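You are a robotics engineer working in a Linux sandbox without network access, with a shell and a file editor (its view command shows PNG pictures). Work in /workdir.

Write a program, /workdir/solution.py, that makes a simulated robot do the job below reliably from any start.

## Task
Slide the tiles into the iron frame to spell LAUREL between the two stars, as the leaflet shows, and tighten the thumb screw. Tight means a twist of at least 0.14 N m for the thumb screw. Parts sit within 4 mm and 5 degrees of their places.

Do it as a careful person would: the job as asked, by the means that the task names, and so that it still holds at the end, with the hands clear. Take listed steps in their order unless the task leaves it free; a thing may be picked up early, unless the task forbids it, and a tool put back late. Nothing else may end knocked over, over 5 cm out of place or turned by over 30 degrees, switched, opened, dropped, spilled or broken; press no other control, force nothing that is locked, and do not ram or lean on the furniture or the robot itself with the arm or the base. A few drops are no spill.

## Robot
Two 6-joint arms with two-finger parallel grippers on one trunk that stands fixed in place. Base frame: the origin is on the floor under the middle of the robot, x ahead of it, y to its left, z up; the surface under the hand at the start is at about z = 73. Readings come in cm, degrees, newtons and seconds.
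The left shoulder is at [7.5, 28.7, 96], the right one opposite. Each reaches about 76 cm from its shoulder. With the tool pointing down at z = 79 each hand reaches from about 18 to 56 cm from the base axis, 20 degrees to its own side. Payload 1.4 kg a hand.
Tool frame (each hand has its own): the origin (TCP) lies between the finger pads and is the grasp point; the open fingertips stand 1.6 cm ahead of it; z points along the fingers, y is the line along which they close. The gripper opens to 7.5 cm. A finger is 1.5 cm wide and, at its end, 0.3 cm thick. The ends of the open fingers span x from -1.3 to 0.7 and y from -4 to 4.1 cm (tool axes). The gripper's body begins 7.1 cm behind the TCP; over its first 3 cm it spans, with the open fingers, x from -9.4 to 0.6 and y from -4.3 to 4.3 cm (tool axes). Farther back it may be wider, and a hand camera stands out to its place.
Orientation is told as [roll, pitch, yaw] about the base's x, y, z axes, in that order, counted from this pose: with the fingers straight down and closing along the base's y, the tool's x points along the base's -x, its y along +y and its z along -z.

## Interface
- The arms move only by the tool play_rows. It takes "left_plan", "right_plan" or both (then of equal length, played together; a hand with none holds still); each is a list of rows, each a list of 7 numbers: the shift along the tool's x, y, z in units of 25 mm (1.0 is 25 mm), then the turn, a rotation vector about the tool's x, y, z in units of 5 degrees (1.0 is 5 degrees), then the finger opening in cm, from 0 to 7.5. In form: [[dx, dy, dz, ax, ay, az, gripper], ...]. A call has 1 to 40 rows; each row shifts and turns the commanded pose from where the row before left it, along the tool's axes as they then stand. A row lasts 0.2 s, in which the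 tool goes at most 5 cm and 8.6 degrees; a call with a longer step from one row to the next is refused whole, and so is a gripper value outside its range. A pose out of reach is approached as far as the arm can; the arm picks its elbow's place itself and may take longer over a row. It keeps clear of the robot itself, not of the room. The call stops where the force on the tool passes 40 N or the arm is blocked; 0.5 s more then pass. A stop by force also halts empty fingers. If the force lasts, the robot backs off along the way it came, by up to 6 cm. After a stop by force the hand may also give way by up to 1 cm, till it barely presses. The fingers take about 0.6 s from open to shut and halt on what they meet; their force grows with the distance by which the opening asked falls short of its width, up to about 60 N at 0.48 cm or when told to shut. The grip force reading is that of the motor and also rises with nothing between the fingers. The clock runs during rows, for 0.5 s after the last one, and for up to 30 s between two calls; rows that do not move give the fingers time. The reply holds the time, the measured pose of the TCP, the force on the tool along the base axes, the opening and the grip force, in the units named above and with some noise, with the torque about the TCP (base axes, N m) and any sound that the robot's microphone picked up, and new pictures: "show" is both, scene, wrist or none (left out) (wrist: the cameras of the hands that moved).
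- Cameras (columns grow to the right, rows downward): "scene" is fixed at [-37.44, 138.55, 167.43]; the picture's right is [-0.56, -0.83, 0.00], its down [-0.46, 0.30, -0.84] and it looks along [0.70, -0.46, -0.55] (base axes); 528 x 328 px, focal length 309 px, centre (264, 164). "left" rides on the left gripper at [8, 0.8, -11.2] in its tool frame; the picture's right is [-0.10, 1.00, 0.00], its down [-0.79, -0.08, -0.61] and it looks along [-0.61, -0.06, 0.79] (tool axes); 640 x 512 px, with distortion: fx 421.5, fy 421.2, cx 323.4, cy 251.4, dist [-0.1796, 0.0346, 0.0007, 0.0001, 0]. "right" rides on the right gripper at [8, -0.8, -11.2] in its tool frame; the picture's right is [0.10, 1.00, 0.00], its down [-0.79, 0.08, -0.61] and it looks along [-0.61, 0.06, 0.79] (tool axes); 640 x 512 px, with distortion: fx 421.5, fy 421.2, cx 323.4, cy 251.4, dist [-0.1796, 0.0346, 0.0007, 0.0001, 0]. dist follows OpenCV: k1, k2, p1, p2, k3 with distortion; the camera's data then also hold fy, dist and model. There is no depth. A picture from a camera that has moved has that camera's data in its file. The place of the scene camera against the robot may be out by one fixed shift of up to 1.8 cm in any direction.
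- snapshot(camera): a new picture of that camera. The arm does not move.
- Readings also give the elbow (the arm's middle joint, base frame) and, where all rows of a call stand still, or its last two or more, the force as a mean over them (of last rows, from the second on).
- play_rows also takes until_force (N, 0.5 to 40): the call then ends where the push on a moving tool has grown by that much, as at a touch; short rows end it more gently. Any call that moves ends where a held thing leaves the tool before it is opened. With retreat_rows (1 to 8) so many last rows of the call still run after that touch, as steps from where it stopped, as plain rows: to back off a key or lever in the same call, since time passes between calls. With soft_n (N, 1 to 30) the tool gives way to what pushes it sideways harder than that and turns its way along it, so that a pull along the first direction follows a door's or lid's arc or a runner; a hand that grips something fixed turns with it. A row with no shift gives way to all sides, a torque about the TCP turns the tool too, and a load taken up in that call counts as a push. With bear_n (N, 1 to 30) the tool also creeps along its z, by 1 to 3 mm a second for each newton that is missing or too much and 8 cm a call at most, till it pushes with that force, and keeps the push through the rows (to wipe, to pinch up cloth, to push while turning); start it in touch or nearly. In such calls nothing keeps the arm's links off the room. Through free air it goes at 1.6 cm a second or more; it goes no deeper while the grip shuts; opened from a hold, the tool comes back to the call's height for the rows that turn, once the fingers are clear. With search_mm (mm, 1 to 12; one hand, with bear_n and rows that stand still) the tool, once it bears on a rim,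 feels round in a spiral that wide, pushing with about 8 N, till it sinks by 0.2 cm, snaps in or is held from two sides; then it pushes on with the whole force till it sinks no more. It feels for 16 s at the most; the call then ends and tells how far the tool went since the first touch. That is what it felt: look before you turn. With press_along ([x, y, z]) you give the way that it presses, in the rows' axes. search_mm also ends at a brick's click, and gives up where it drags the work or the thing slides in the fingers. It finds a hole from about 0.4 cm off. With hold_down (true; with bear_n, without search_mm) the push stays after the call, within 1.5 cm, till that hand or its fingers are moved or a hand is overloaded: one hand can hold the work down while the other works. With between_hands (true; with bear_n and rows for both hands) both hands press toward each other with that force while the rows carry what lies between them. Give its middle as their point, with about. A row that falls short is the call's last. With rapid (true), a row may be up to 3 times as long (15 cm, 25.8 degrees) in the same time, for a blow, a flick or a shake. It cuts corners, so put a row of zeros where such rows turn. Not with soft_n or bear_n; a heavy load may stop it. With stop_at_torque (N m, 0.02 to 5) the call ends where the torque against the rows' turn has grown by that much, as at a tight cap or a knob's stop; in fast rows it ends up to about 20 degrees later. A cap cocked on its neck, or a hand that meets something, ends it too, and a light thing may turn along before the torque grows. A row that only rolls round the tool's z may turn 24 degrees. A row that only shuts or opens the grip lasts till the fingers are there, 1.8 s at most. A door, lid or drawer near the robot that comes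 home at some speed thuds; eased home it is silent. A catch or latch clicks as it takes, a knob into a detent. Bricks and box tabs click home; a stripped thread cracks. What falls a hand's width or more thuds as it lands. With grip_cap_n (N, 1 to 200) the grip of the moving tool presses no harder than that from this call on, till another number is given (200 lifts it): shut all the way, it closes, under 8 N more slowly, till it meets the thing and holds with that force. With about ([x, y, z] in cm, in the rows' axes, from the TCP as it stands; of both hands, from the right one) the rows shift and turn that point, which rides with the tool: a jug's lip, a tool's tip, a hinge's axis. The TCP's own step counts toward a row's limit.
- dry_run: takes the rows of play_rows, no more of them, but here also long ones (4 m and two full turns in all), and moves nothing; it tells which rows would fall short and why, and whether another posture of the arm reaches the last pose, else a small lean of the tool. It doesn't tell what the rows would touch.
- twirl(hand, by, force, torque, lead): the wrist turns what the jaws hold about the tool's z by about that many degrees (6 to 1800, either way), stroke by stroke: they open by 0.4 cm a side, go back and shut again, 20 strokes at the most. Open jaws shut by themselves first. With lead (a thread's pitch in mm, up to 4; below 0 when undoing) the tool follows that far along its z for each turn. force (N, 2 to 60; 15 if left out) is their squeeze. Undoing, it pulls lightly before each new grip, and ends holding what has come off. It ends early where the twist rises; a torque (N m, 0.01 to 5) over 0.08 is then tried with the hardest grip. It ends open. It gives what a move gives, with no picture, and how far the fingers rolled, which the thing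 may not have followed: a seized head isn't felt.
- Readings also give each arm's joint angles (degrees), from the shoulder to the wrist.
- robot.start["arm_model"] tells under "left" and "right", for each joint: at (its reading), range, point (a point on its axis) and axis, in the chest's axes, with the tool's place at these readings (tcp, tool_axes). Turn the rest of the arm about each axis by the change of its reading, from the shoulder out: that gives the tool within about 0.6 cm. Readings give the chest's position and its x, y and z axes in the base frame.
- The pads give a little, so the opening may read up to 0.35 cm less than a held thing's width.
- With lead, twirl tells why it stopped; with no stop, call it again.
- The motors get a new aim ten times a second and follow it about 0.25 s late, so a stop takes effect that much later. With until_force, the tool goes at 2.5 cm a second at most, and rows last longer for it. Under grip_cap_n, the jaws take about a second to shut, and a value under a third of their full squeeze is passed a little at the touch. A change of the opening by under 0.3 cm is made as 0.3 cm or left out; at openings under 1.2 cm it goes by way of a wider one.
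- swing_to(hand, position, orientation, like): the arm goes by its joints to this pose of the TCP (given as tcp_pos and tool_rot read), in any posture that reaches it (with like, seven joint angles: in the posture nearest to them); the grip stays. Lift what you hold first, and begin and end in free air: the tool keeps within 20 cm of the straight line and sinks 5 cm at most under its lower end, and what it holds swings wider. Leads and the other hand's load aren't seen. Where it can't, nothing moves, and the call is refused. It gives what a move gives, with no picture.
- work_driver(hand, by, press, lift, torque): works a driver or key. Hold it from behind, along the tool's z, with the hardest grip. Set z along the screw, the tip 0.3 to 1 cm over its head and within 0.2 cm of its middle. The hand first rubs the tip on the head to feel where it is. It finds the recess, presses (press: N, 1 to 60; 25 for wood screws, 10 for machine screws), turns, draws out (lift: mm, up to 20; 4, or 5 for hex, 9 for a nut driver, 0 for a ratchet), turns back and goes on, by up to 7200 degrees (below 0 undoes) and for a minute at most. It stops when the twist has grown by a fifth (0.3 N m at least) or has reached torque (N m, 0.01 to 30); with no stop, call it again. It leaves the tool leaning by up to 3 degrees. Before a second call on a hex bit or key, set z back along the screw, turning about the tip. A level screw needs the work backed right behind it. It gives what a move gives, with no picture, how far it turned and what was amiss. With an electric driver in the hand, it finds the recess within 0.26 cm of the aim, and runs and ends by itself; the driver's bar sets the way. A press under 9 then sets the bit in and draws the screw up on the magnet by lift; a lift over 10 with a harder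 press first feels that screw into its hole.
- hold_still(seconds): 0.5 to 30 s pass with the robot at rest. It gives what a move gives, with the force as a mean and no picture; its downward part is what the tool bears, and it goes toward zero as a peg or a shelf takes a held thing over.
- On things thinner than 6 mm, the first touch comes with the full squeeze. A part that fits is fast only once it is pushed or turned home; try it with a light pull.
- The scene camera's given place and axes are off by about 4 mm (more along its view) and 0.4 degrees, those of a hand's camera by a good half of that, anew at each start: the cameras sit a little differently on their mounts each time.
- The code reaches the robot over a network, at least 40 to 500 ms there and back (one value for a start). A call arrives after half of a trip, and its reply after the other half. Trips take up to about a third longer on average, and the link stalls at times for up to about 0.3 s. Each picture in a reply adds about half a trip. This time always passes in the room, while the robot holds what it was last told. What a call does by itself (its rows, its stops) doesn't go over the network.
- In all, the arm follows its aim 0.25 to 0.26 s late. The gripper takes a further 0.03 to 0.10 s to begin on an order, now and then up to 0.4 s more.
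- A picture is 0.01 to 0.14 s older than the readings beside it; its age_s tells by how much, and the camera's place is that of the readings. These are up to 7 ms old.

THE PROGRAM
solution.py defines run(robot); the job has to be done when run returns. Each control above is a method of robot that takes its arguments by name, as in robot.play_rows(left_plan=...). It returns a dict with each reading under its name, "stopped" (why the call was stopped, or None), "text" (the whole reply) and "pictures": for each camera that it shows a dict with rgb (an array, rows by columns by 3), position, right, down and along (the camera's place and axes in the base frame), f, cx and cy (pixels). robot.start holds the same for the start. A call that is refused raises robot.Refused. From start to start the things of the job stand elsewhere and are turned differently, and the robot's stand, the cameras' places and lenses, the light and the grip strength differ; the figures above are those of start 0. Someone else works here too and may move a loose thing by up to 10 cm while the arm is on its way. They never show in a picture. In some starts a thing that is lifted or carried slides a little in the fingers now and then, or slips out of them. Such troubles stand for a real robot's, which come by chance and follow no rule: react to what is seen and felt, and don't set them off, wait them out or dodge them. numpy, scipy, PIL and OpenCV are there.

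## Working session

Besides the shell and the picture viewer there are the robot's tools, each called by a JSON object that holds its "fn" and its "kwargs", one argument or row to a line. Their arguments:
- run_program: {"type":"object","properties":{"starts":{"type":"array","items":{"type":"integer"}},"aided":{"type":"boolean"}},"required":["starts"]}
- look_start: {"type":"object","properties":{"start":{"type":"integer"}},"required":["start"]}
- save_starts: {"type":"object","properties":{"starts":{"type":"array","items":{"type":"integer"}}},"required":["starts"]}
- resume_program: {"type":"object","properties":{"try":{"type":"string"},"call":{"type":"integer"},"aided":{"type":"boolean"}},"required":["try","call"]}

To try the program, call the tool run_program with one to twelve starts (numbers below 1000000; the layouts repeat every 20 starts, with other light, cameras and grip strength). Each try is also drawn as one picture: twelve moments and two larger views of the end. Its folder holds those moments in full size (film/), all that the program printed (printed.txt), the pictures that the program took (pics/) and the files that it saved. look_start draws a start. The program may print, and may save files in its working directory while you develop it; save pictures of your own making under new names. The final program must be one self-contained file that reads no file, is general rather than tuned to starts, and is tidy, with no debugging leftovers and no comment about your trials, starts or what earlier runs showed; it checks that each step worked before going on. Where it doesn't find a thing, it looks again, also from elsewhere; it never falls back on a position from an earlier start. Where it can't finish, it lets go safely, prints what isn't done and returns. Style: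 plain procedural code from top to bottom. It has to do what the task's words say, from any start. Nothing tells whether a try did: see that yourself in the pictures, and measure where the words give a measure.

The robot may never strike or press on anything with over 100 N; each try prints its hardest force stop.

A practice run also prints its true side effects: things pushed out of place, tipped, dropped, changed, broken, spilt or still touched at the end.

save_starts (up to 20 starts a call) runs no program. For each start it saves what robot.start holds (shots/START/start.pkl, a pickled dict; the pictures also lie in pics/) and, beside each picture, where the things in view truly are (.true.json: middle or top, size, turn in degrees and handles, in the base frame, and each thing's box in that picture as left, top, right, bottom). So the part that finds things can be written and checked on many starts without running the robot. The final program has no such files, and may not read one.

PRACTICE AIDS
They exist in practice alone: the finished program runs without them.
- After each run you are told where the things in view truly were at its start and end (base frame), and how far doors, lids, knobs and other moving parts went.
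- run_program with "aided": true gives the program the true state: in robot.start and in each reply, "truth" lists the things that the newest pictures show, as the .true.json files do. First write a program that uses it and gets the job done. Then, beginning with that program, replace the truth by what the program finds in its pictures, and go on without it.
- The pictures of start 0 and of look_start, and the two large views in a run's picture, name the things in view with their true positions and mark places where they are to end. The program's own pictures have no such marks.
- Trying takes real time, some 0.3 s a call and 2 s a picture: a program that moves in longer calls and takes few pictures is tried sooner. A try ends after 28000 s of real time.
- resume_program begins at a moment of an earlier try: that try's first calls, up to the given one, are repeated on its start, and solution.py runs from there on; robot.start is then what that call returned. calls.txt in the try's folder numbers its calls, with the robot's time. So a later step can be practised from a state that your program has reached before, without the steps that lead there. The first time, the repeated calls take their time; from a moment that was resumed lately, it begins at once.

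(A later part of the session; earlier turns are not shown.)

```bash
cd /workdir/dev && cat p3_vision.py
```

```text
# ---------------------------------------------------------------- pictures

def look(arm):
    reply = arm["robot"].snapshot(camera=arm["hand"])
    if arm["hand"] + "_tcp_pos" in reply:
        take_readings(arm, reply)
    return make_view(arm, reply["pictures"][arm["hand"]])


def make_view(arm, picture):
    """A hand camera's picture as colour layers, with its lens, its pose and what the gripper hides."""
    r, g, b = cv2.split(cv2.GaussianBlur(np.asarray(picture["rgb"], np.float32), (0, 0), 0.7))
    warm = np.maximum(r, g)
    view = dict(layers=[r, b, 250 * (b - warm) / (b + warm + 20), g - 1.45 * b], green=g,
                focal=np.array([picture["f"], picture["fy"]]), centre=np.array([picture["cx"], picture["cy"]]),
                dist=np.array(picture["dist"], float), pose=chain(arm["pose"], arm["mount"]),
                hidden=np.zeros(r.shape, np.uint8))
    finger = np.array([[x, y, z] for x, z, thick in ((-0.1, 0, 0.33), (1.0, 0, 0.33), (-0.1, 6.9, 2.5), (7.0, 6.9, 2.5))
                       for y in (0, thick)]) + LEFT * arm["width"] / 2
    for side in (-1, 1):
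        hide(view, arm["pose"], finger * [1, side, 1], 3)
    hide(view, arm["pose"], [[x, y, z] for x in (0, 10) for y in (-6, -3, 0, 3, 6) for z in (8.7, 10.5)], 3)
    return view


def project(view, points):
    X = (np.asarray(points, float).reshape(-1, 3) - view["pose"][0]) @ view["pose"][1]
    x, y = np.clip(X[:, :2] / np.maximum(X[:, 2:], 1e-3), -3, 3).T
    k1, k2, p1, p2, k3 = view["dist"]
    r2 = x * x + y * y
    gain = 1 + r2 * (k1 + r2 * (k2 + r2 * k3))
    bent = np.stack([x * gain + 2 * p1 * x * y + p2 * (r2 + 2 * x * x),
                     y * gain + 2 * p2 * x * y + p1 * (r2 + 2 * y * y)], 1)
    return bent * view["focal"] + view["centre"]


def sample(image, pixels, outside=0):
    flat = pixels.reshape(-1, 2).astype(np.float32)
    grid = np.resize(flat, (len(flat) // 1000 + 1, 1000, 2))
    values = cv2.remap(image, grid, None, cv2.INTER_LINEAR, borderValue=outside)
    return values.ravel()[:len(flat)].reshape(pixels.shape[:-1])


def visible(view, pixels):
    return sample(view["hidden"], pixels, 255) == 0


def hide(view, pose, corners, margin):
    """Mark the pixels that a convex thing with these corners covers."""
    hull = cv2.convexHull(np.round(project(view, pose[0] + np.array(corners) @ pose[1].T)).astype(np.int32))
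    cv2.fillConvexPoly(view["hidden"], hull, 255)
    cv2.polylines(view["hidden"], [hull], True, 255, 2 * margin)


def flat_view(view, layer, pose, xs, ys):
    """A layer as it lies on the xy plane of the pose, and where it can be seen."""
    p, R = pose
    pixels = project(view, p + xs[:, None, None] * R[:, 0] + ys[:, None] * R[:, 1]).reshape(len(xs), len(ys), 2)
    return sample(view["layers"][layer], pixels), visible(view, pixels)


def calibrate_mount(arm):
    """Correct the camera's place on the hand by where it sees the open fingertips."""
    view, (p, R) = look(arm), arm["pose"]
    tips = [p + R @ [-0.05, side * (arm["width"] / 2 + 0.15), 0.05] for side in (-1, 1)]
    seen = []
    for u, v in np.round(project(view, tips)).astype(int):
        patch = cv2.resize(view["green"][v - 25:v + 26, u - 25:u + 26], None, fx=4, fy=4)
        dark = patch < (np.percentile(patch, 5) + np.median(patch[:40])) / 2
        _, labels, stats, _ = cv2.connectedComponentsWithStats(dark.astype(np.uint8))
        if len(stats) < 2:
            return False
        rows, columns = np.nonzero(labels == 1 + np.argmax(stats[1:, cv2.CC_STAT_AREA]))
        end = np.array([columns[rows < rows.min() + 12].mean() + 0.5, rows.min()])
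        seen.append(end / 4 - 0.5 + [u - 25, v - 25])
    offset = np.zeros(3)
    for _ in range(3):
        miss = (seen - project(view, tips - offset)).ravel()
        J = np.array([(project(view, tips - offset - 0.01 * e) - project(view, tips - offset)).ravel()
                      for e in np.eye(3)]).T / 0.01
        offset = offset + np.linalg.lstsq(J, miss, rcond=None)[0]
    if np.abs(miss).max() > 2 or np.linalg.norm(offset) > 0.9:
        return False
    arm["mount"] = shifted(arm["mount"], R.T @ offset)
    return True


# ---------------------------------------------------------------- fitting shapes to pictures
# A shape is a function from the camera's place, in the thing's axes, to points on its edges.
# Each row holds the point, the edge's direction, the direction to its brighter side and the layer.

def edge(a, b, bright, layer, step=0.2):
    a, b = np.array(a, float), np.array(b, float)
    points = np.linspace(a, b, max(2, round(np.linalg.norm(b - a) / step)))
    return np.c_[points, np.tile(np.r_[unit(b - a), bright, layer], (len(points), 1))]


def tile_shape(eye):
    """The long sides and the borders of the blue and yellow stripes."""
    edges = []
    for s in (-1, 1):
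        for x, bright, layer in ((2.814, -s, BLUE), (3.097, s, BLUE), (3.23, -s, RED),
                                 (3.76 if s * eye[0] > 3.75 else 3.71, -s, INK)):
            edges.append(edge((s * x, -1.45, 0), (s * x, 1.45, 0), bright * AHEAD, layer, 0.3))
        edges.append(edge((-2.5, s * 1.742, 0), (2.5, s * 1.742, 0), -s * LEFT, BLUE))
    return np.vstack(edges)


def frame_shape(eye):
    """The frame's outline against the board, seen from the robot's side."""
    half, foot, wall, lip, length = 4.245, -0.655, 0.43, 0.98, 30.4
    edges = [edge((-half, a, foot), (-half, b, foot), -AHEAD, RED)
             for a, b in ((0.2, 1.1), (3.7, 5.0), (8.5, 12.0), (18.5, 22.0), (25.8, 26.9))]
    edges.append(edge((half, 0.2, wall), (half, BAY_LENGTH - 0.7, wall), AHEAD, RED))
    edges.append(edge((half, BAY_LENGTH, wall + 0.15), (half, BAY_LENGTH, lip - 0.1), -LEFT, RED))
    edges.append(edge((half, BAY_LENGTH + 0.2, lip), (half, length - 0.3, lip), AHEAD, RED, 0.4))
    z = 0 if eye[1] > 0 else -0.2
    edges.append(edge((-3, 0, z), (3, 0, z), -LEFT, RED))
    if eye[1] < length:
        edges.append(edge((-3.8, length, lip), (3.8, length, lip), LEFT, RED))
    scroll = np.array([[4.354, 5.25, -0.18], [4.964, 8.26, -0.18], [6.566, 11.27, -0.18], [7.03, 13.6, -0.18]])
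    for half_scroll in (scroll, scroll * [1, -1, 1] + 30.96 * LEFT):
        for rod in (half_scroll * [-1, 1, 1], half_scroll[1:]):
            for a, b in zip(rod, rod[1:]):
                across = unit(np.cross(b - a, a - eye))
                for out in (across, -across):
                    edges.append(edge(a + 0.15 * (b - a) + 0.19 * out, b - 0.15 * (b - a) + 0.19 * out, out, RED, 0.3))
    edges = np.vstack(edges)
    x, z = edges[:, 0], edges[:, 2]
    return edges[(x <= half) | (z + (eye[2] - z) * (x - half) / np.maximum(x - eye[0], 0.1) > lip + 0.2)]


def screw_shape(eye):
    """The outline of the brass head."""
    sight = unit(1.8 * UP - eye)
    across = unit(np.cross(sight, UP))
    edges = []
    for a in np.radians(np.arange(3, 360, 6)):
        out = np.cos(a) * across + np.sin(a) * np.cross(across, sight)
        for _ in range(2):
            point = max((r * unit(out * [1, 1, 0]) + z * UP for r, z in SCREW_HEAD), key=lambda p: p @ out)
            ray = unit(point - eye)
            out = unit(out - (out @ ray) * ray)
        edges.append(np.r_[point, np.cross(ray, out), -out, BRASS][None])
    radius, (top, bottom) = SCREW_HEAD[1][0], (SCREW_HEAD[1][1], SCREW_HEAD[2][1])
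    for out in (across, -across):
        out = unit(out + radius * eye * [1, 1, 0] / (eye[:2] @ eye[:2]))
        edges.append(edge(radius * out + (bottom + 0.1) * UP, radius * out + (top - 0.1) * UP, -out, BRASS, 0.1))
    return np.vstack(edges)


def edge_strength(view, edges, pixels, along, normal):
    """How well each of the trial pixels (edge point, trial, 2) looks like its edge."""
    strength = np.zeros(pixels.shape[:2])
    for layer, image in enumerate(view["layers"]):
        k = edges[:, 9] == layer
        if k.any():
            for t in (-1.5, 0, 1.5):
                centre = pixels[k] + t * along[k, None]
                strength[k] += sample(image, centre + normal[k, None]) - sample(image, centre - normal[k, None])
    return strength / 3 * visible(view, pixels)


def fit(view, guess, shape, search=10, slack=5.0):
    """The pose near the guess at which the shape's edges lie on those of the picture.

    search is how many pixels, and slack about how many degrees, the guess may be off.
    Gives the pose, the share of the edge points in sight that agree, and their number.
    """
    p, R = guess
    stiffness = np.repeat([1 / 2.0, 1 / np.radians(slack)], 3) ** 2
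    for stage, span in enumerate((8, 6, 4, 3, 3)):
        edges = shape(R.T @ (view["pose"][0] - p))
        points = p + edges[:, :3] @ R.T
        pixels = project(view, points)
        along = unit(project(view, points + 0.02 * edges[:, 3:6] @ R.T) - pixels + 1e-9)
        normal = along[:, ::-1] * [1, -1]
        bright = project(view, points + 0.02 * edges[:, 6:9] @ R.T) - pixels
        normal *= np.sign((normal * bright).sum(1))[:, None]
        if stage == 0:
            steps = np.arange(-search, search + 1, 2.0)
            shifts = np.stack(np.meshgrid(steps, steps), -1).reshape(-1, 2)
            score = np.clip(edge_strength(view, edges, pixels[:, None] + shifts, along, normal), 0, 25).sum(0)
            pixels = pixels + shifts[np.argmax(cv2.GaussianBlur(score.reshape(len(steps), -1), (0, 0), 1))]
        seen = visible(view, pixels)
        if seen.sum() < 15:
            return guess, 0.0, 0
        edges, pixels, along, normal = edges[seen], pixels[seen], along[seen], normal[seen]

        offsets = np.arange(-span - 1, span + 1.1, 0.5)
        profile = edge_strength(view, edges, pixels[:, None] + offsets[:, None] * normal[:, None], along, normal)
        k = 1 + np.argmax((profile * np.exp(-0.5 * (offsets / span / 1.5) ** 2))[:, 1:-1], 1)
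        before, peak, after = (profile[np.arange(len(k)), k + i] for i in (-1, 0, 1))
        found = (peak > 6) & (peak >= before) & (peak >= after)
        fine = 0.25 * found * (before - after) / np.minimum(before - 2 * peak + after, -1e-6)
        targets = pixels + (offsets[k] + fine)[:, None] * normal

        for scale in (span, span / 2, span / 4):
            points = p + edges[:, :3] @ R.T
            pixels = project(view, points)
            miss = ((targets - pixels) * normal).sum(1)
            nudges = [*np.eye(3), *(np.cross(e, points - p) for e in np.eye(3))]
            J = np.stack([((project(view, points + 1e-4 * n) - pixels) * normal).sum(1) for n in nudges], 1) / 1e-4
            weight = found / (1 + (miss / scale) ** 2) ** 2
            back = np.r_[guess[0] - p, turn_of(guess[1] @ R.T)]
            step = np.linalg.solve(J.T @ (weight[:, None] * J) + np.diag(stiffness),
                                   J.T @ (weight * miss) + stiffness * back)
            p, R = p + step[:3], turn(step[3:]) @ R
    good = found & (np.abs(miss) < 1.2)
    return (p, R), good.mean(), good.sum()


# ---------------------------------------------------------------- finding the things

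def glyph(letter):
    k = GLYPH_NAMES.index(letter)
    cells = np.array([[".+#".index(c) / 2 for c in row.split()[k]] for row in GLYPHS.split("\n")[1:-1]], np.float32)
    return cv2.GaussianBlur(cv2.resize(cells, (60, 75)), (0, 0), 1.5)


def ink_on(view, pose, half_width=1.5):
    """The dark strokes round the origin of the pose, upright and in the scale of the glyphs."""
    red, seen = flat_view(view, RED, pose, np.linspace(2.22, -2.22, 75),
                          np.linspace(half_width + 0.175, -half_width - 0.175, round(half_width * 40) + 8))
    white = cv2.morphologyEx(red, cv2.MORPH_CLOSE, np.ones((21, 25)))
    ink = np.clip(((white - red) / (white + 10) - 0.1) / 0.3, 0, 1) * seen
    return cv2.GaussianBlur(ink, (0, 0), 2)[:, 4:-4], seen[:, 4:-4]


def likeness(a, b, seen):
    if seen.mean() < 0.6:
        return 0.0
    a, b = a[seen] - a[seen].mean(), b[seen] - b[seen].mean()
    return a @ b / np.sqrt((a @ a + 1) * (b @ b + 1))


def read_tile(view, guess, search, slack=10.0):
    """The tile near the guess as (letter, pose), or None."""
    pose, share, count = fit(view, guess, tile_shape, search, slack)
    if share < 0.7 or count < 70:
        return None
    ink, seen = ink_on(view, pose)
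    scores = [(likeness(ink, glyph(letter)[::way, ::way], seen), letter, way)
              for letter in GLYPH_NAMES for way in ((1,) if letter == "*" else (1, -1))]
    (best, letter, way), (second, _, _) = sorted(scores, reverse=True)[:2]
    if best < 0.7 or best - second < 0.06:
        return None
    return letter, pose if way > 0 else chain(pose, at(yaw=180))


def table_map(view, layer, height, cell):
    """A layer as seen from above at this height, and the function from its cells to places."""
    corner = np.array([15.0, view["pose"][0][1] - 40])
    image, seen = flat_view(view, layer, at(*corner, height), np.arange(0, 58, cell), np.arange(0, 80, cell))
    return image, seen, lambda cells: corner + cell * np.asarray(cells)


def find_tiles(view):
    """All tiles in sight, found by their pairs of blue stripes."""
    height, eye = TABLE + 3, view["pose"][0]
    ink, seen, place = table_map(view, INK, height, 0.1)
    _, labels, stats, _ = cv2.connectedComponentsWithStats(((ink > 30) & seen).astype(np.uint8))
    stripes, tiles = [], []
    for k in np.flatnonzero((stats[:, cv2.CC_STAT_AREA] > 40) & (stats[:, cv2.CC_STAT_AREA] < 450)):
        points = place(np.argwhere(labels == k))
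        spread, axes = np.linalg.eigh(np.cov(points.T))
        width, length = np.sqrt(12 * np.abs(spread))
        if width < 1.2 and 2.2 < length < 4.8:
            stripes.append((points.mean(0), axes[:, 1], length))
    for i, (a, axis_a, length_a) in enumerate(stripes):
        for b, axis_b, length_b in stripes[:i]:
            apart, way = np.linalg.norm(b - a), unit(b - a if b[0] > a[0] else a - b)
            if (5.2 < apart < 9 and 1.5 < 2 * apart / (length_a + length_b) < 2.6
                    and max(abs(way @ axis_a), abs(way @ axis_b)) < 0.35):
                middle = eye + (np.r_[(a + b) / 2, height] - eye) * 6.97 / apart
                tile = read_tile(view, at(*middle, yaw=np.degrees(np.arctan2(way[1], way[0]))), 4)
                if tile:
                    tiles.append(tile)
    return tiles


def fit_frame(view, guess, search):
    """The frame near the guess, laid level about the place of its channel nearest to the camera, or None."""
    pose, share, count = fit(view, guess, frame_shape, search, 2.0)
    if share < 0.6 or count < 55 or tilt_of(pose[1]) > 5:
        return None
    near = at(y=np.clip(seen_from(pose, view["pose"])[0][1], 0, CHANNEL_LENGTH))
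    return chain(at(*chain(pose, near)[0], yaw=angles_of(pose[1])[2]), undo(near))


def find_frame(view):
    """The frame, found by the dark rectangle of its open end, or None."""
    height, cell = TABLE + 2.4, 0.25
    red, seen, place = table_map(view, RED, height, cell)
    dark = (seen * np.where(red < 0.42 * np.percentile(red[seen], 85), 1, -1)).astype(np.float32)
    x, y = np.mgrid[-40:41, -40:41] * cell
    best = []
    for yaw in range(-30, 31, 3):
        u, v, _ = np.tensordot(angles(yaw=-yaw)[:, :2], [x, y + 4], 1)
        inside, around = (abs(u) < 4.2) & (v > 0) & (v < 12), (abs(u) < 6.2) & (v > -2.5) & (v < 6)
        pattern = (inside / inside.sum() - (around & ~inside) / (around & ~inside).sum()).astype(np.float32)
        score = cv2.filter2D(dark, -1, pattern, borderType=cv2.BORDER_CONSTANT)
        best.append((score.max(), yaw, np.unravel_index(score.argmax(), score.shape)))
    score, yaw, cells = max(best)
    return fit_frame(view, at(*(place(cells) - [0, 4]), height - 0.2, yaw=yaw), 14) if score > 1.2 else None


def fit_screw(view, guess, search, slack):
    view = dict(view, hidden=np.zeros_like(view["hidden"]))
    pose, share, count = fit(view, guess, screw_shape, search, slack)
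    span = np.linspace(-0.7, 0.7, 8)
    (brass, seen), (red, _) = (flat_view(view, layer, chain(pose, at(z=1.8)), span, span) for layer in (BRASS, RED))
    solid = seen.any() and np.median((brass / (red + 20))[seen]) > 0.15
    return pose if share > 0.5 and solid else None


def find_screw(view):
    """The upright screw, found as a brass disc, or None."""
    height, cell = TABLE + 3.7, 0.15
    brass, seen, place = table_map(view, BRASS, height, cell)
    brass = 250 * brass / (table_map(view, RED, height, cell)[0] + 20)
    radius = np.hypot(*np.mgrid[-20:21, -20:21]) * cell
    disc, ring = radius < 1.2, (radius > 2.1) & (radius < 3)
    score = cv2.filter2D(brass, -1, disc / disc.sum()) - cv2.filter2D(np.maximum(brass, -20), -1, ring / ring.sum())
    score *= cv2.erode(seen.astype(np.uint8), disc.astype(np.uint8))
    if score.max() < 20:
        return None
    head = place(np.unravel_index(score.argmax(), score.shape))
    return fit_screw(view, at(*head, height - 1.8), 8, 1.0)


def find_hole(view, floor):
    """The pose of the screw hole, found as a dark disc near the origin of this pose of the floor, or None."""
    cell = 0.03
    span = cell * np.arange(-40, 41)
    red, seen = flat_view(view, RED, floor, span, span)
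    if seen.mean() < 0.5:
        return None
    dark = seen * np.clip(1 - red / np.percentile(red[seen], 45), 0, 0.5)
    radius = cell * np.hypot(*np.mgrid[-18:19, -18:19])
    disc, ring = radius < 0.3, (radius > 0.34) & (radius < 0.54)
    score = cv2.filter2D(dark, -1, disc / disc.sum() - ring / ring.sum())[16:-16, 16:-16]
    i, j = np.unravel_index(score.argmax(), score.shape)
    return chain(floor, at(span[i + 16], span[j + 16])) if score.max() > 0.18 else None


def tile_in_channel(view, frame, letter, low, high):
    """Where between low and high along the channel this letter stands upright, or None."""
    half = (high - low) / 2 + 1.5
    ink, seen = ink_on(view, chain(frame, at(0, (low + high) / 2, TILE_THICKNESS)), half)
    pattern = glyph(letter)
    scores = [likeness(ink[:, k:k + 60], pattern, seen[:, k:k + 60]) for k in range(ink.shape[1] - 59)]
    return high - 0.05 * np.argmax(scores) if max(scores) > 0.7 else None
```

```bash
cd /workdir/dev && cat p4_job.py
```

```text
# ---------------------------------------------------------------- looking round

class Stuck(Exception):
    """The job cannot go on."""


def take_arm(job, hand):
    """The arm of this hand, once the other one is out of its way."""
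    park(job["left" if hand == "right" else "right"])
    return job[hand]


def apart(a, b):
    return np.linalg.norm((a[0] - b[0])[:2])


def forget_tile(job, pose):
    job["tiles"] = [tile for tile in job["tiles"] if apart(tile[1], pose) > 2.5]


def note_tile(job, letter, pose):
    forget_tile(job, pose)
    job["tiles"].append((letter, pose))


def home_of(index):
    return CHANNEL_LENGTH - (index + 0.5) * TILE_WIDTH


def loose_tiles(job, letter):
    """The known tiles with this letter that are not yet at home in the frame."""
    def at_home(pose):
        (x, y, _), R = seen_from(job["frame"], pose)
        return abs(x) < 1.5 and R[0, 0] > 0.98 and any(SIGN[k] == letter and abs(y - home_of(k)) < 2.5
                                                       for k in range(job["placed"]))
    return [pose for name, pose in job["tiles"] if name == letter and not at_home(pose)]


def level(arm, view, up):
    """Take this direction of the view for the vertical, which tells how the arm's readings lean."""
    arm.update(bend=turn(np.cross(unit(up), UP)) @ arm["bend"], levelled=True)
    take_readings(arm, arm["reply"])
    view["pose"] = chain(arm["pose"], arm["mount"])


def scan(job, arm):
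    """Note all that this hand's camera sees."""
    view = look(arm)
    tiles = find_tiles(view)
    if len(tiles) > 1 and not arm["levelled"]:
        level(arm, view, np.median([pose[1][:, 2] for _, pose in tiles], axis=0))
        tiles = find_tiles(view)
    for tile in tiles:
        note_tile(job, *tile)
    job["screw"] = find_screw(view) or job["screw"]
    if arm["hand"] == "right":
        job["frame"] = find_frame(view) or job["frame"]


def view_of(arm, x, y):
    """A pose from which the camera sees this place and its surroundings below the fingertips."""
    poses = [chain(at(x, y, TABLE + 3, pitch=-pitch), at(-5, 0, 20)) for pitch in (10, 15, 20, 25, 30)]
    return next((pose for pose in poses if in_reach(arm, pose)), None)


def search(job, what, found, near=None):
    """Look over the table from one place after another, beginning near a given pose, until found()."""
    places = [(x, side * y) for x, y in ((50, 22), (46, 10), (60, 28), (34, 8), (44, 40), (60, 8), (32, 28))
              for side in (1, -1)]
    if near:
        places = [near[0][:2]] + sorted(places, key=lambda place: np.linalg.norm(near[0][:2] - place))
    for x, y in places:
        if found():
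            return
        hand = "left" if y > 4 else "right"
        pose = view_of(job[hand], x, y)
        if pose:
            arm = take_arm(job, hand)
            arm["grip"] = WIDE
            travel(arm, pose, CLEAR, pace=4)
            scan(job, arm)
    if not found():
        raise Stuck(what + " is nowhere to be seen")


def measure_frame(job, view, tile):
    """Bring the frame's pose up to date from a close picture with this tile before it. True if it shows the frame."""
    hide(view, tile, [[x * TILE_LENGTH, y * TILE_WIDTH, z] for x in (-0.5, 0.5) for y in (-0.5, 0.5)
                      for z in (0, -TILE_THICKNESS)], 2)
    frame = fit_frame(view, job["frame"], 24) or find_frame(view)
    job["frame"] = frame or job["frame"]
    return frame is not None


def measure_tile(view, letter, guess):
    """The pose of the tile with this letter that lies at the guess or near it, or None."""
    tile = read_tile(view, guess, 30)
    if tile and tile[0] == letter:
        return tile[1]
    poses = [pose for name, pose in find_tiles(view) if name == letter and apart(pose, guess) < 3]
    return poses[0] if poses else None


# ---------------------------------------------------------------- tiles

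def tile_grasps(flips=(0,)):
    """Poses of the hand on a tile. Leaning the fingers forward lets the arm reach farther."""
    return [chain(at(yaw=flip), at(-0.8, 0, 0.15 - TILE_THICKNESS, pitch=-lean))
            for lean in (22, 28, 34, 12, 0, -12) for flip in flips]


def backed_off(pose, by=3.5):
    return chain(pose, at(z=by))


def can_take(arm, tile, grasp):
    return in_reach(arm, chain(tile, grasp), backed_off(chain(tile, grasp)))


def grasp_for_frame(job, tile):
    """A grasp with which the right hand can take this tile and set it into the frame, or None."""
    bay = chain(job["frame"], at(0, 3, TILE_THICKNESS, pitch=NOSE_DOWN))
    return next((grasp for grasp in tile_grasps() if can_take(job["right"], tile, grasp)
                 and in_reach(job["right"], chain(bay, grasp))), None)


def is_seated(job, tile):
    """Whether the tile lies upright on the floor of the bay."""
    (x, y, z), R = seen_from(job["frame"], tile)
    rises_by = z + np.abs(R[2, :2]) @ [TILE_LENGTH / 2, TILE_WIDTH / 2] - TILE_THICKNESS
    return abs(x) < 0.6 and 1.5 < y < BAY_LENGTH and R[0, 0] > 0.99 and rises_by < 0.28


def hover_over(job, arm, letter, tile, grasp):
    """Bring the open hand over the tile and give its pose as seen from there, or None."""
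    forget_tile(job, tile)
    arm["grip"] = TILE_WIDTH + 2
    travel(arm, backed_off(chain(tile, grasp)), CLEAR)
    view = look(arm)
    seen = measure_tile(view, letter, tile)
    if seen and tilt_of(seen[1]) < 2:
        level(arm, view, seen[1][:, 2] + UP)
        seen = measure_tile(view, letter, seen)
    if seen is None:
        search(job, f"the {letter} tile", lambda: loose_tiles(job, letter), near=tile)
        return None
    note_tile(job, letter, seen)
    if arm["hand"] == "right" and apart(seen, chain(job["frame"], at(y=3))) < 3:
        measure_frame(job, view, seen)
    return seen


def pick_tile(job, arm, letter, tile, grasp):
    """Take the tile below the hand and lift it. Gives its pose in the hand, or None."""
    move(arm, backed_off(chain(tile, grasp), 1.8), chain(tile, grasp), pace=1.0)
    for _ in range(3):
        tile = measure_tile(look(arm), letter, tile)
        if tile is None:
            break
        miss = tile[1].T @ (arm["pose"][0] - chain(tile, grasp)[0])
        if abs(miss[0]) < 0.5 and abs(miss[1]) < 0.4 and abs(miss[2]) < 0.15:
            break
        move(arm, chain(tile, grasp), pace=1.0, touching=True)
    if tile is not None:
        set_grip(arm, 0, grip_cap_n=TILE_SQUEEZE)
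        if abs(arm["width"] - TILE_WIDTH) < 0.45 and rise(arm, max(1.2, CARRY - arm["pose"][0][2])):
            lifted = measure_tile(look(arm), letter, chain(arm["pose"], undo(grasp)))
            if lifted and np.linalg.norm(seen_from(lifted, arm["pose"])[0] - grasp[0]) < 1.5:
                forget_tile(job, tile)
                return seen_from(arm["pose"], lifted)
    return None


def let_go(arm):
    """Open the fingers a little and lift them clear."""
    set_grip(arm, min(WIDE, max(arm["width"] + 1, TILE_WIDTH + 1)))
    rise(arm, 2.5)


def lost_tile(job, arm, letter):
    """Withdraw from a tile that is not held as it should be, and find where it lies now."""
    where = arm["pose"]
    if abs(arm["width"] - TILE_WIDTH) < 0.45:
        move(arm, (np.r_[where[0][:2], TABLE], where[1]), pace=0.5, touching=True, until_force=8)
    let_go(arm)
    job["tiles"] = [tile for tile in job["tiles"] if tile[0] != letter or apart(tile[1], where) > 6]
    known = len(loose_tiles(job, letter))
    search(job, f"the {letter} tile", lambda: len(loose_tiles(job, letter)) > known, near=where)


def plan_relay(job, tile):
    """A hand, a grasp and a pose on the free table from which the right hand can go on with the tile."""
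    others = [pose for _, pose in job["tiles"] if apart(pose, tile) > 1] + [job["screw"]] * bool(job["screw"])
    spots = [at(job["frame"][0][0] - 13.5, y, TABLE + TILE_THICKNESS, yaw=yaw)
             for y in (0, -9, 9) for yaw in (0, 45, -45, 90, -90)]
    spots = [spot for spot in spots if all(apart(spot, other) > 8.5 for other in others)]
    for hand in ("left", "right") if tile[0][1] > 0 else ("right", "left"):
        for grasp in tile_grasps(flips=(0, 180)):
            if can_take(job[hand], tile, grasp):
                for spot in spots:
                    if can_take(job[hand], spot, grasp) and grasp_for_frame(job, spot):
                        return hand, grasp, spot
    raise Stuck("a tile lies out of reach")


def relay_tile(job, letter, tile):
    """Move a tile that is too far or the wrong way round to the free table in front of the frame."""
    hand, grasp, spot = plan_relay(job, tile)
    arm = take_arm(job, hand)
    tile = hover_over(job, arm, letter, tile, grasp)
    if tile is None:
        return
    held = pick_tile(job, arm, letter, tile, grasp)
    if held:
        goal = chain(spot, undo(held))
        if travel(arm, shifted(goal, 1.2 * UP), CARRY, pace=2.5):
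            move(arm, shifted(goal, -0.5 * UP), pace=0.5, touching=True)
            note_tile(job, letter, chain(arm["pose"], held))
            return let_go(arm)
    lost_tile(job, arm, letter)


def seat_tile(job, arm, letter, held):
    """Set the held tile into the open bay: far end first, up against the far wall, then level.

    Gives the tile's pose after letting go, or None if it did not get that far.
    """
    room = min(BAY_LENGTH, home_of(job["placed"]) + TILE_WIDTH / 2 - 0.5)
    y = room - TILE_WIDTH / 2 - 0.65

    def hand_at(x, z, pitch):
        far_edge = at(TILE_LENGTH / 2, 0, -TILE_THICKNESS)
        return chain(job["frame"], at(TILE_LENGTH / 2 + x, y, z, pitch=pitch), undo(far_edge), undo(held))

    if not travel(arm, hand_at(-0.35, 2.0, NOSE_DOWN), CARRY, pace=2.5):
        return None
    for height in (1.0, 1.0, 1.0, 1.0):
        view = look(arm)
        tile = measure_tile(view, letter, chain(arm["pose"], held))
        if tile is None or not measure_frame(job, view, tile):
            return None
        held = seen_from(arm["pose"], tile)
        miss = hand_at(-0.35, height, NOSE_DOWN)[0] - arm["pose"][0]
        if np.abs(miss[:2]).max() < 0.2 and abs(miss[2]) < 0.5:
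            break
        if not move(arm, hand_at(-0.35, height, NOSE_DOWN), pace=0.8):
            return None
    move(arm, hand_at(-0.35, -0.3, NOSE_DOWN), hand_at(0.4, -0.3, NOSE_DOWN), hand_at(0.4, -0.3, 0),
         pace=0.4, touching=True)
    set_grip(arm, PUSH_OPENING)
    view = look(arm)
    tile = measure_tile(view, letter, chain(job["frame"], at(0, y, TILE_THICKNESS)))
    return tile if tile and measure_frame(job, view, tile) else None


def pusher(frame, y, height, lean):
    """The hand's pose with the right fingertip here in the channel and the left one above the tiles."""
    return chain(frame, at(-1.0, y, height, roll=17, pitch=-lean), at(y=PUSH_OPENING / 2))


def pushing_tip(arm, frame):
    return seen_from(frame, chain(arm["pose"], at(y=-arm["width"] / 2)))[0]


def plan_push(job, hands, start, end):
    """The first of these hands, with its lean, that can push from start to end without stretching."""
    for elbow in (58, 45, 30):
        for hand in hands:
            for lean in (22, 28, 34):
                if in_reach(job[hand], *(pusher(job["frame"], y, 0, lean) for y in (start, end)), elbow=elbow):
                    return hand, lean
    raise Stuck("the channel is out of reach")


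def measure_channel(view, frame, letter, low, expected, high):
    """The frame, its floor set by the tile with this letter, and the tile's place along it or None."""
    frame = fit_frame(view, frame, 36) or frame
    y = tile_in_channel(view, frame, letter, low, high)
    tile = measure_tile(view, letter, chain(frame, at(0, y or expected, TILE_THICKNESS)))
    if tile is None:
        return frame, y
    x, y, z = seen_from(frame, tile)[0]
    return chain(frame, at(x, 0, z - TILE_THICKNESS)), y


def push_home(job, letter, y):
    """Slide the tile that is this far along the channel up to the others. Gives how far it got."""
    arm, frame, home = job["right"], job["frame"], home_of(job["placed"])
    half, in_sight, stalls = TILE_WIDTH / 2, True, 0
    while stalls < 4:
        side, way = y - half, home + 1.5 - y
        end = side + way / np.ceil(way / 8.5)
        hand, lean = plan_push(job, (arm["hand"], "left", "right"), side, end)
        pushing = in_sight and hand == arm["hand"]
        arm = take_arm(job, hand)
        arm["grip"] = PUSH_OPENING
        if pushing:
            _, tip, height = pushing_tip(arm, frame)
            if height > 0.6 or not -1.2 < tip - side < 0.15:
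                tip = side - 0.7
                travel(arm, pusher(frame, tip, 0.2, lean), frame[0][2] + 2, pace=1.0)
            else:
                move(arm, pusher(frame, tip, 0.2, lean), pace=1.0, touching=True)
            move(arm, pusher(frame, end, 0.2, lean), pace=0.8, touching=True, until_force=10)
        else:
            travel(arm, pusher(frame, side - 0.7, 2.0 + stalls, lean), CLEAR)
        expected = np.clip(pushing_tip(arm, frame)[1] + half, y, home)
        frame, seen = measure_channel(look(arm), frame, letter, y - 1.5, expected, home + 1)
        in_sight = seen is not None
        stalls += not in_sight or (pushing and seen < y + 0.5)
        y = seen or y
        if pushing and in_sight and end > home - half + 1 and y > home - 0.6:
            break
    move(arm, shifted(arm["pose"], -0.7 * frame[1][:, 1]), pace=1.0, touching=True)
    return y


def insert_tile(job, letter):
    """One go at the next tile, from wherever it lies. True once it is at home."""
    search(job, f"the {letter} tile", lambda: loose_tiles(job, letter))
    tile = min(loose_tiles(job, letter), key=lambda pose: (not is_seated(job, pose),
                                                          grasp_for_frame(job, pose) is None, -pose[0][0]))
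    grasp = grasp_for_frame(job, tile)
    if grasp is None:
        relay_tile(job, letter, tile)
        return False
    arm = take_arm(job, "right")
    tile = hover_over(job, arm, letter, tile, grasp)
    if tile is None:
        return False
    held = pick_tile(job, arm, letter, tile, grasp)
    tile = held and seat_tile(job, arm, letter, held)
    if not (tile and is_seated(job, tile)):
        lost_tile(job, arm, letter)
        return False
    y = push_home(job, letter, seen_from(job["frame"], tile)[0][1])
    if y > home_of(job["placed"]) - 1.5:
        return True
    if y + TILE_WIDTH / 2 > BAY_LENGTH + 0.3:
        raise Stuck(f"the {letter} tile jams in the channel")
    note_tile(job, letter, chain(job["frame"], at(0, y, TILE_THICKNESS)))
    return False


# ---------------------------------------------------------------- the job

def prepare(job):
    for hand in ("left", "right"):
        park(job[hand])
        calibrate_mount(job[hand])
    search(job, "the frame", lambda: job["frame"] and job["left"]["levelled"] and job["right"]["levelled"])


def run(robot):
    job = dict(left=new_arm(robot, "left"), right=new_arm(robot, "right"), tiles=[], frame=None, screw=None, placed=0)
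    try:
        prepare(job)
        for letter in SIGN:
            if not any(insert_tile(job, letter) for _ in range(8)):
                raise Stuck(f"the {letter} tile does not go in")
            job["placed"] += 1
    except (Stuck, robot.Refused) as trouble:
        print("Not finished:", trouble)
    park(job["right"])
    park(job["left"])
```

```bash
cd /workdir/dev && cat tail.py resume.py env.py; echo ------; cat /tmp/x.py; echo -----; cat /tmp/x_insert.py; ls /workdir /workdir/runs
```

```text
# ================================================================ development harness
import pickle as _pickle, time as _time, sys as _sys, traceback as _tb
np.set_printoptions(precision=2, suppress=True, linewidth=200)
_LOG = dict(views=[], n=0, t=0, truth=None)
def _f(pose): return 'None' if not pose else '(%.2f %.2f %.2f | %.1f %.1f %.1f)' % (*pose[0], *angles_of(pose[1]))
def _say(*a): print('[%d %.0fs]' % (_LOG['n'], _LOG['t']), *a)
class _Proxy:
    def __init__(s, r): s._r = r; s.start = r.start; s.Refused = r.Refused
    def __getattr__(s, name):
        def call(**k):
            _LOG['n'] += 1
            if _LOG['n'] > _LOG.get('limit', 9999): raise KeyError('limit')
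            try: r = getattr(s._r, name)(**k)
            except s.Refused as e:
                _say('REFUSED', name, e); raise
            _LOG['t'] = r.get('t', _LOG['t']); _LOG['last'] = r
            _LOG.setdefault('calls', []).append((_LOG['n'], name, k, {a: b for a, b in r.items() if a != 'pictures'}))
            if r.get('truth'): _LOG['truth'] = r['truth']
            extra = [l for l in r['text'].split('\n') if not l.startswith(('left_', 'right_', 'chest', 't:', 'truth', 'pictures', 'right joints', 'left joints', 'stopped'))]
            if r.get('stopped') or 'out of reach' in r['text'] or name in ('twirl',) or any('sound' in l or 'heard' in l for l in extra) or _LOG['n'] < 0: _say('REPLY', name, r.get('stopped'), ' / '.join(extra)[:500])
            return r
        return call
_look = look
def look(arm):
    v = _look(arm)
    _LOG['views'].append(dict(n=_LOG['n'], hand=arm['hand'], pose=arm['pose'], mount=arm['mount'], width=arm['width'], by=_sys._getframe(1).f_code.co_name,
        lens={k: x for k, x in _LOG['last']['pictures'][arm['hand']].items() if k != 'rgb'}, truth=_LOG['truth'], frame=_LOG.get('job', {}).get('frame'), fits=[]))
    return v
_fit = fit
def fit(view, guess, shape, search=10, slack=5.0):
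    r = _fit(view, guess, shape, search, slack)
    if _LOG['views']: _LOG['views'][-1]['fits'].append((shape.__name__, guess, search, slack, r))
    return r
def _trace(name, show):
    f = globals()[name]
    def g(*a, **k):
        r = f(*a, **k)
        t = show(r, *a, **k)
        if t: _say(name, t)
        return r
    globals()[name] = g
def _rel(p): return _f(seen_from(_LOG['job']['frame'], p)) if p else 'None'
def _lastfit(): 
    f = _LOG['views'][-1]['fits']; return ' '.join('%s:%.2f/%d' % (x[0][0], x[4][1], x[4][2]) for x in f[-4:])
def _mt(r, view, letter, guess):
    arm = _LOG['job'][_LOG['views'][-1]['hand']]
    return '%s %s hand-in-tile %s in-frame %s w %.2f F %s %s' % (_LOG['views'][-1]['by'], letter, _f(r and seen_from(r, arm['pose'])), _rel(r), arm['width'], arm['reply'][arm['hand'] + '_wrist_force'], _lastfit())
_trace('measure_tile', _mt)
_trace('measure_frame', lambda r, job, view, tile: None if r else 'FAILED ' + _lastfit())
_trace('measure_channel', lambda r, view, frame, letter, low, expected, high: '%s y %s exp %.2f tip %s frame %s %s' % (_LOG['views'][-1]['hand'], r[1] and round(r[1], 2), expected, pushing_tip(_LOG['job'][_LOG['views'][-1]['hand']], r[0]), _f(r[0]), _lastfit()))
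_trace('calibrate_mount', lambda r, arm: '%s %s' % (r, arm['mount'][0]))
_trace('scan', lambda r, job, arm: '%s bend %s tiles %s frame %s screw %s' % (arm['hand'], np.degrees(turn_of(arm['bend'])), ' '.join('%s(%.1f %.1f %.1f %.0f)' % (l, *p[0], angles_of(p[1])[2]) for l, p in job['tiles']), _f(job['frame']), job['screw'] and job['screw'][0]))
_trace('insert_tile', lambda r, job, letter: '%s -> %s' % (letter, r))
_lost = lost_tile
def lost_tile(job, arm, letter):
    _say('LOST', letter, 'w', arm['width']); return _lost(job, arm, letter)
_LOG['moves'] = []
_move = move
def move(arm, *poses, **k):
    q0, lag = arm['q'], arm['lag'].copy()
    r = _move(arm, *poses, **k)
    qt = inverse(arm, tcp_for(arm, poses[-1]), arm['q'])[0]; qc = inverse(arm, arm['aim'], arm['q'])[0]
    _LOG['moves'].append(dict(n=_LOG['n'], hand=arm['hand'], by=_sys._getframe(1).f_code.co_name, q0=q0, qt=qt, qc=qc, q=arm['q'], lag=lag, k=k, goal=poses[-1], pose=arm['pose'], F=arm['reply'][arm['hand'] + '_wrist_force'], done=r))
    return r
_prepare = prepare
def prepare(job):
    _LOG['job'] = job; return _prepare(job)
_run = run
def run(robot):
    try:
        (globals().get('experiment') or _run)(_Proxy(robot))
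    except KeyError as e:
        print('KeyError', e, '' if 'limit' in str(e) else _tb.format_exc())
    except Exception:
        print('EXCEPTION', _tb.format_exc())
    _say('END')
    _pickle.dump(_LOG['moves'], open('moves.pkl', 'wb'))
    _pickle.dump(_LOG['calls'], open('calls.pkl', 'wb'))
    _pickle.dump(_LOG['views'], open('views.pkl', 'wb'))
def tr(name='thumb screw'):
    return [(t['centre'], t['yaw'], t['tilt'], t['foot_top_z']) for t in (_LOG['truth'] or []) if t['name'] == name]
def resumed(robot, run):
    job = _pickle.load(open('/workdir/runs/%s/job.pkl' % run, 'rb'))
    for h in ('left', 'right'):
        job[h]['robot'] = robot; take_readings(job[h], robot.start)
    _LOG['job'] = job
    return job
def say_text(r):
    print('   ', ' / '.join(l for l in r['text'].split('\n') if not l.startswith(('left_', 'chest', 'truth', 'pictures', 'right_elbow', 'right_joint', 'right joints')))[:700])
import sys,pickle,time,json,glob; sys.path.insert(0,'/workdir/dev')
import os
src=''.join(open(f'/workdir/dev/{f}.py').read() for f in ('p1_head','p2_arm','p3_vision','p4_job') if os.path.exists(f'/workdir/dev/{f}.py'))
exec(src)
np.set_printoptions(precision=2,suppress=True,linewidth=170)
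class Fake:
    class Refused(Exception): pass
    def swing_to(s,**k): return s.start
    def snapshot(s,camera): return s.cur
def fake(st):
    rb=Fake(); rb.start=pickle.load(open(f'/workdir/shots/{st}/start.pkl','rb'))
    return rb,{h:new_arm(rb,h) for h in ('left','right')}
def overlay(view,rgb,items):
    im=np.ascontiguousarray(rgb[:,:,::-1]).copy()
    s=4; im=cv2.resize(im,None,fx=s,fy=s,interpolation=cv2.INTER_CUBIC)
    for pose,shape in items:
        e=shape(pose[1].T@(view['pose'][0]-pose[0])); px=project(view,pose[0]+e[:,:3]@pose[1].T)
        for u,ok in zip(px,visible(view,px)): cv2.circle(im,tuple(np.round((u+.5)*s-.5).astype(int)),2,(0,255,0) if ok else (0,0,255),-1)
    return im
def load_views(run):
    V=pickle.load(open(run+'/views.pkl','rb'))
    F=[f for f in sorted(glob.glob(run+'/pics/*.png'),key=lambda f:int(f.split('/')[-1].split('_')[0])) if '/000_' not in f]
    for v,f in zip(V,F): v['file']=f
    return {v['n']:v for v in V}
def view_from(v):
    rgb=cv2.imread(v['file'])[:,:,::-1]
    w=make_view(v,dict(v['lens'],rgb=rgb)); w['rgb']=rgb; return w
def fp(pose): return 'None' if not pose else '(%.2f %.2f %.2f | %.1f %.1f %.1f)' % (*pose[0], *angles_of(pose[1]))
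def small(view,items,s=1.0):
    im=np.ascontiguousarray(view['rgb'][:,:,::-1]).copy(); im=((im/255.)**0.7*255).astype(np.uint8)
    for pose,shape in items:
        e=shape(pose[1].T@(view['pose'][0]-pose[0])); px=project(view,pose[0]+e[:,:3]@pose[1].T)
        for u,ok in zip(px,visible(view,px)):
            if ok: cv2.circle(im,tuple(np.round(u*16).astype(int)),14,(0,255,0),-1,cv2.LINE_AA,4)
    return cv2.resize(im[::-1,::-1],None,fx=s,fy=s)
------
def hide_screw(view, screw):
    circle = np.array([[np.cos(a), np.sin(a), 0] for a in np.radians(range(0, 360, 20))])
    for radius, low, high in ((1.35, 1.25, 2.4), (0.55, 0.5, 1.3), (0.28, 0, 0.5)):
        hide(view, screw, np.vstack([radius * circle + z * UP for z in (low, high)]), 1)
def experiment(robot):
    job = resumed(robot, '014_start12')
    arm = take_arm(job, "right")
    screw = at(*job["screw"][0], yaw=10)
    grasp = at(-0.2, 0, 1.15, pitch=-35)
    arm["grip"] = 5
    travel(arm, backed_off(chain(screw, grasp)), CLEAR + 1)
    def see(guess, search):
        view = look(arm); s = fit_screw(view, guess, search, 2.0)
        _say('screw', _f(s), 'hand-in-screw', _f(s and seen_from(s, arm['pose'])), 'w', arm['width'], _lastfit(), tr())
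        return view, s
    screw = at(*see(screw, 30)[1][0], yaw=10)
    move(arm, backed_off(chain(screw, grasp), 1.8), chain(screw, grasp), pace=1.0)
    for _ in range(3):
        screw = at(*(see(screw, 12)[1] or screw)[0], yaw=10)
        miss = arm["pose"][0] - chain(screw, grasp)[0]
        if np.abs(miss).max() < 0.2: break
        move(arm, chain(screw, grasp), pace=1.0, touching=True)
    set_grip(arm, 0, grip_cap_n=50)
    rise(arm, 3)
    held = seen_from(arm['pose'], see(chain(arm['pose'], undo(grasp)), 12)[1] or chain(arm['pose'], undo(grasp)))
    YAW = 40
    st = dict(held=held, star=chain(job['frame'], at(0, home_of(7), TILE_THICKNESS)), hole=at(0, HOLE[1] - home_of(7), -TILE_THICKNESS))
    def measure(update=False):
        view = look(arm); s = fit_screw(view, chain(arm['pose'], st['held']), 12, 2.0)
        if s: st['held'] = seen_from(arm['pose'], s); hide_screw(view, s)
        t = fit(view, st['star'], tile_shape, 16, 1.0)
        if t[1] > 0.7 and t[2] > 45: st['star'] = at(*t[0][0], yaw=angles_of(t[0][1])[2])
        h = find_hole(view, chain(st['star'], st['hole']))
        if h and update: st['hole'] = seen_from(st['star'], h)
        H = chain(st['star'], st['hole'])
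        _say('screw in hole', _f(s and seen_from(H, s)), 'hole', update and h and seen_from(st['star'], h)[0], 'handz %.2f' % arm['pose'][0][2], 'F', arm['reply']['right_wrist_force'], _lastfit(), tr())
        return s and seen_from(H, s)[0]
    def goal(h, yaw=YAW): return chain(st['star'], st['hole'], at(z=h, yaw=yaw), undo(st['held']))
    travel(arm, goal(2.0), CARRY + 1.5, pace=2)
    measure(True)
    move(arm, goal(1.2), pace=0.8); measure(True)
    def bear(rows=5, **k):
        down = [float(v) for v in FLIP @ arm['pose'][1].T @ -UP]
        t = _LOG['t']; play(arm, [[0] * 6 + [0]] * rows, press_along=down, **k)
        print('   took %.1f' % (_LOG['t'] - t), [l for l in arm['reply']['text'].split('\n') if 'touch' in l or 'force' in l and 'right' in l or 'sound' in l or 'stopped' in l]); reset_aim(arm)
    for off in ((0, 0), (0.15, 0), (0, -0.15), (-0.15, 0), (0.1, -0.3)):
        print('OFFSET', off)
        o = st['star'][1] @ np.r_[off, 0]
        move(arm, shifted(goal(0.8), o), pace=0.5)
        move(arm, shifted(goal(0.1), o), pace=0.3, touching=True); measure()
        bear(bear_n=2); m = measure()
        if m is None or m[2] > -0.1:
            bear(bear_n=3, search_mm=4); measure()
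        rise(arm, 0.8)
-----
def hide_screw(view, screw):
    circle = np.array([[np.cos(a), np.sin(a), 0] for a in np.radians(range(0, 360, 20))])
    for radius, low, high in ((1.35, 1.25, 2.4), (0.55, 0.5, 1.3), (0.28, 0, 0.5)):
        hide(view, screw, np.vstack([radius * circle + z * UP for z in (low, high)]), 1)
def experiment(robot):
    job = resumed(robot, '014_start12')
    arm = take_arm(job, "right")
    screw = at(*job["screw"][0], yaw=10)
    grasp = at(-0.15, 0, 1.2, pitch=-35)
    arm["grip"] = 5
    travel(arm, backed_off(chain(screw, grasp)), CLEAR + 1)
    def see(guess, search):
        view = look(arm); s = fit_screw(view, guess, search, 2.0)
        _say('screw', _f(s), 'hand-in-screw', _f(s and seen_from(s, arm['pose'])), 'w', arm['width'], _lastfit(), tr())
        return view, s
    screw = at(*see(screw, 30)[1][0], yaw=10)
    move(arm, backed_off(chain(screw, grasp), 1.8), chain(screw, grasp), pace=1.0)
    for _ in range(3):
        screw = at(*(see(screw, 12)[1] or screw)[0], yaw=10)
        miss = arm["pose"][0] - chain(screw, grasp)[0]
        if np.abs(miss).max() < 0.2: break
        move(arm, chain(screw, grasp), pace=1.0, touching=True)
    set_grip(arm, 0, grip_cap_n=30)
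    rise(arm, 3)
    held = seen_from(arm['pose'], see(chain(arm['pose'], undo(grasp)), 12)[1] or chain(arm['pose'], undo(grasp)))
    YAW = 40
    st = dict(held=held, star=chain(job['frame'], at(0, home_of(7), TILE_THICKNESS)), hole=at(0, HOLE[1] - home_of(7), -TILE_THICKNESS))
    def measure(update=False):
        view = look(arm); s = fit_screw(view, chain(arm['pose'], st['held']), 12, 2.0)
        if s: st['held'] = seen_from(arm['pose'], s); hide_screw(view, s)
        t = read_tile(view, st['star'], 24, 3.0)
        if t: st['star'] = at(*t[1][0], yaw=angles_of(t[1][1])[2])
        h = find_hole(view, chain(st['star'], st['hole']))
        if h and update: st['hole'] = seen_from(st['star'], h)
        H = chain(st['star'], st['hole'])
        _say('screw in hole', _f(s and seen_from(H, s)), 'hole in star', h and seen_from(st['star'], h)[0], 'held', st['held'][0], 'handz %.2f' % arm['pose'][0][2], 'F', arm['reply']['right_wrist_force'], _lastfit(), tr())
        return s and seen_from(H, s)[0]
    def goal(h, yaw=YAW): return chain(st['star'], st['hole'], at(z=h, yaw=yaw), undo(st['held']))
    travel(arm, goal(2.0), CARRY + 1.5, pace=2)
    measure(True)
    move(arm, goal(1.2), pace=0.8); measure(True)
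    for _ in range(5):
        move(arm, goal(0.4), pace=0.5); m = measure()
        if np.abs(m[:2]).max() < 0.08: break
    move(arm, goal(-0.5), pace=0.2, touching=True); measure()
    move(arm, goal(-1.0), pace=0.2, touching=True); measure()
    _pickle.dump(({k: ({a: b for a, b in v.items() if a not in ('robot',)} if k in ('left', 'right') else v) for k, v in dict(job, st=st).items()}), open('job.pkl', 'wb'))
/workdir:
dev
pics
runs
shots
solution.py
start0

/workdir/runs:
002_start0
003_start0
004_start0
004_start1
004_start12
005_start0
006_start0
007_start0
007_start1
008_start0
009_start0
010_start0
011_start1
012_start0
012_start1
013_start0
014_start0
014_start1
014_start12
015_start0
016_start12
017_start12
018_start12
019_start12
```

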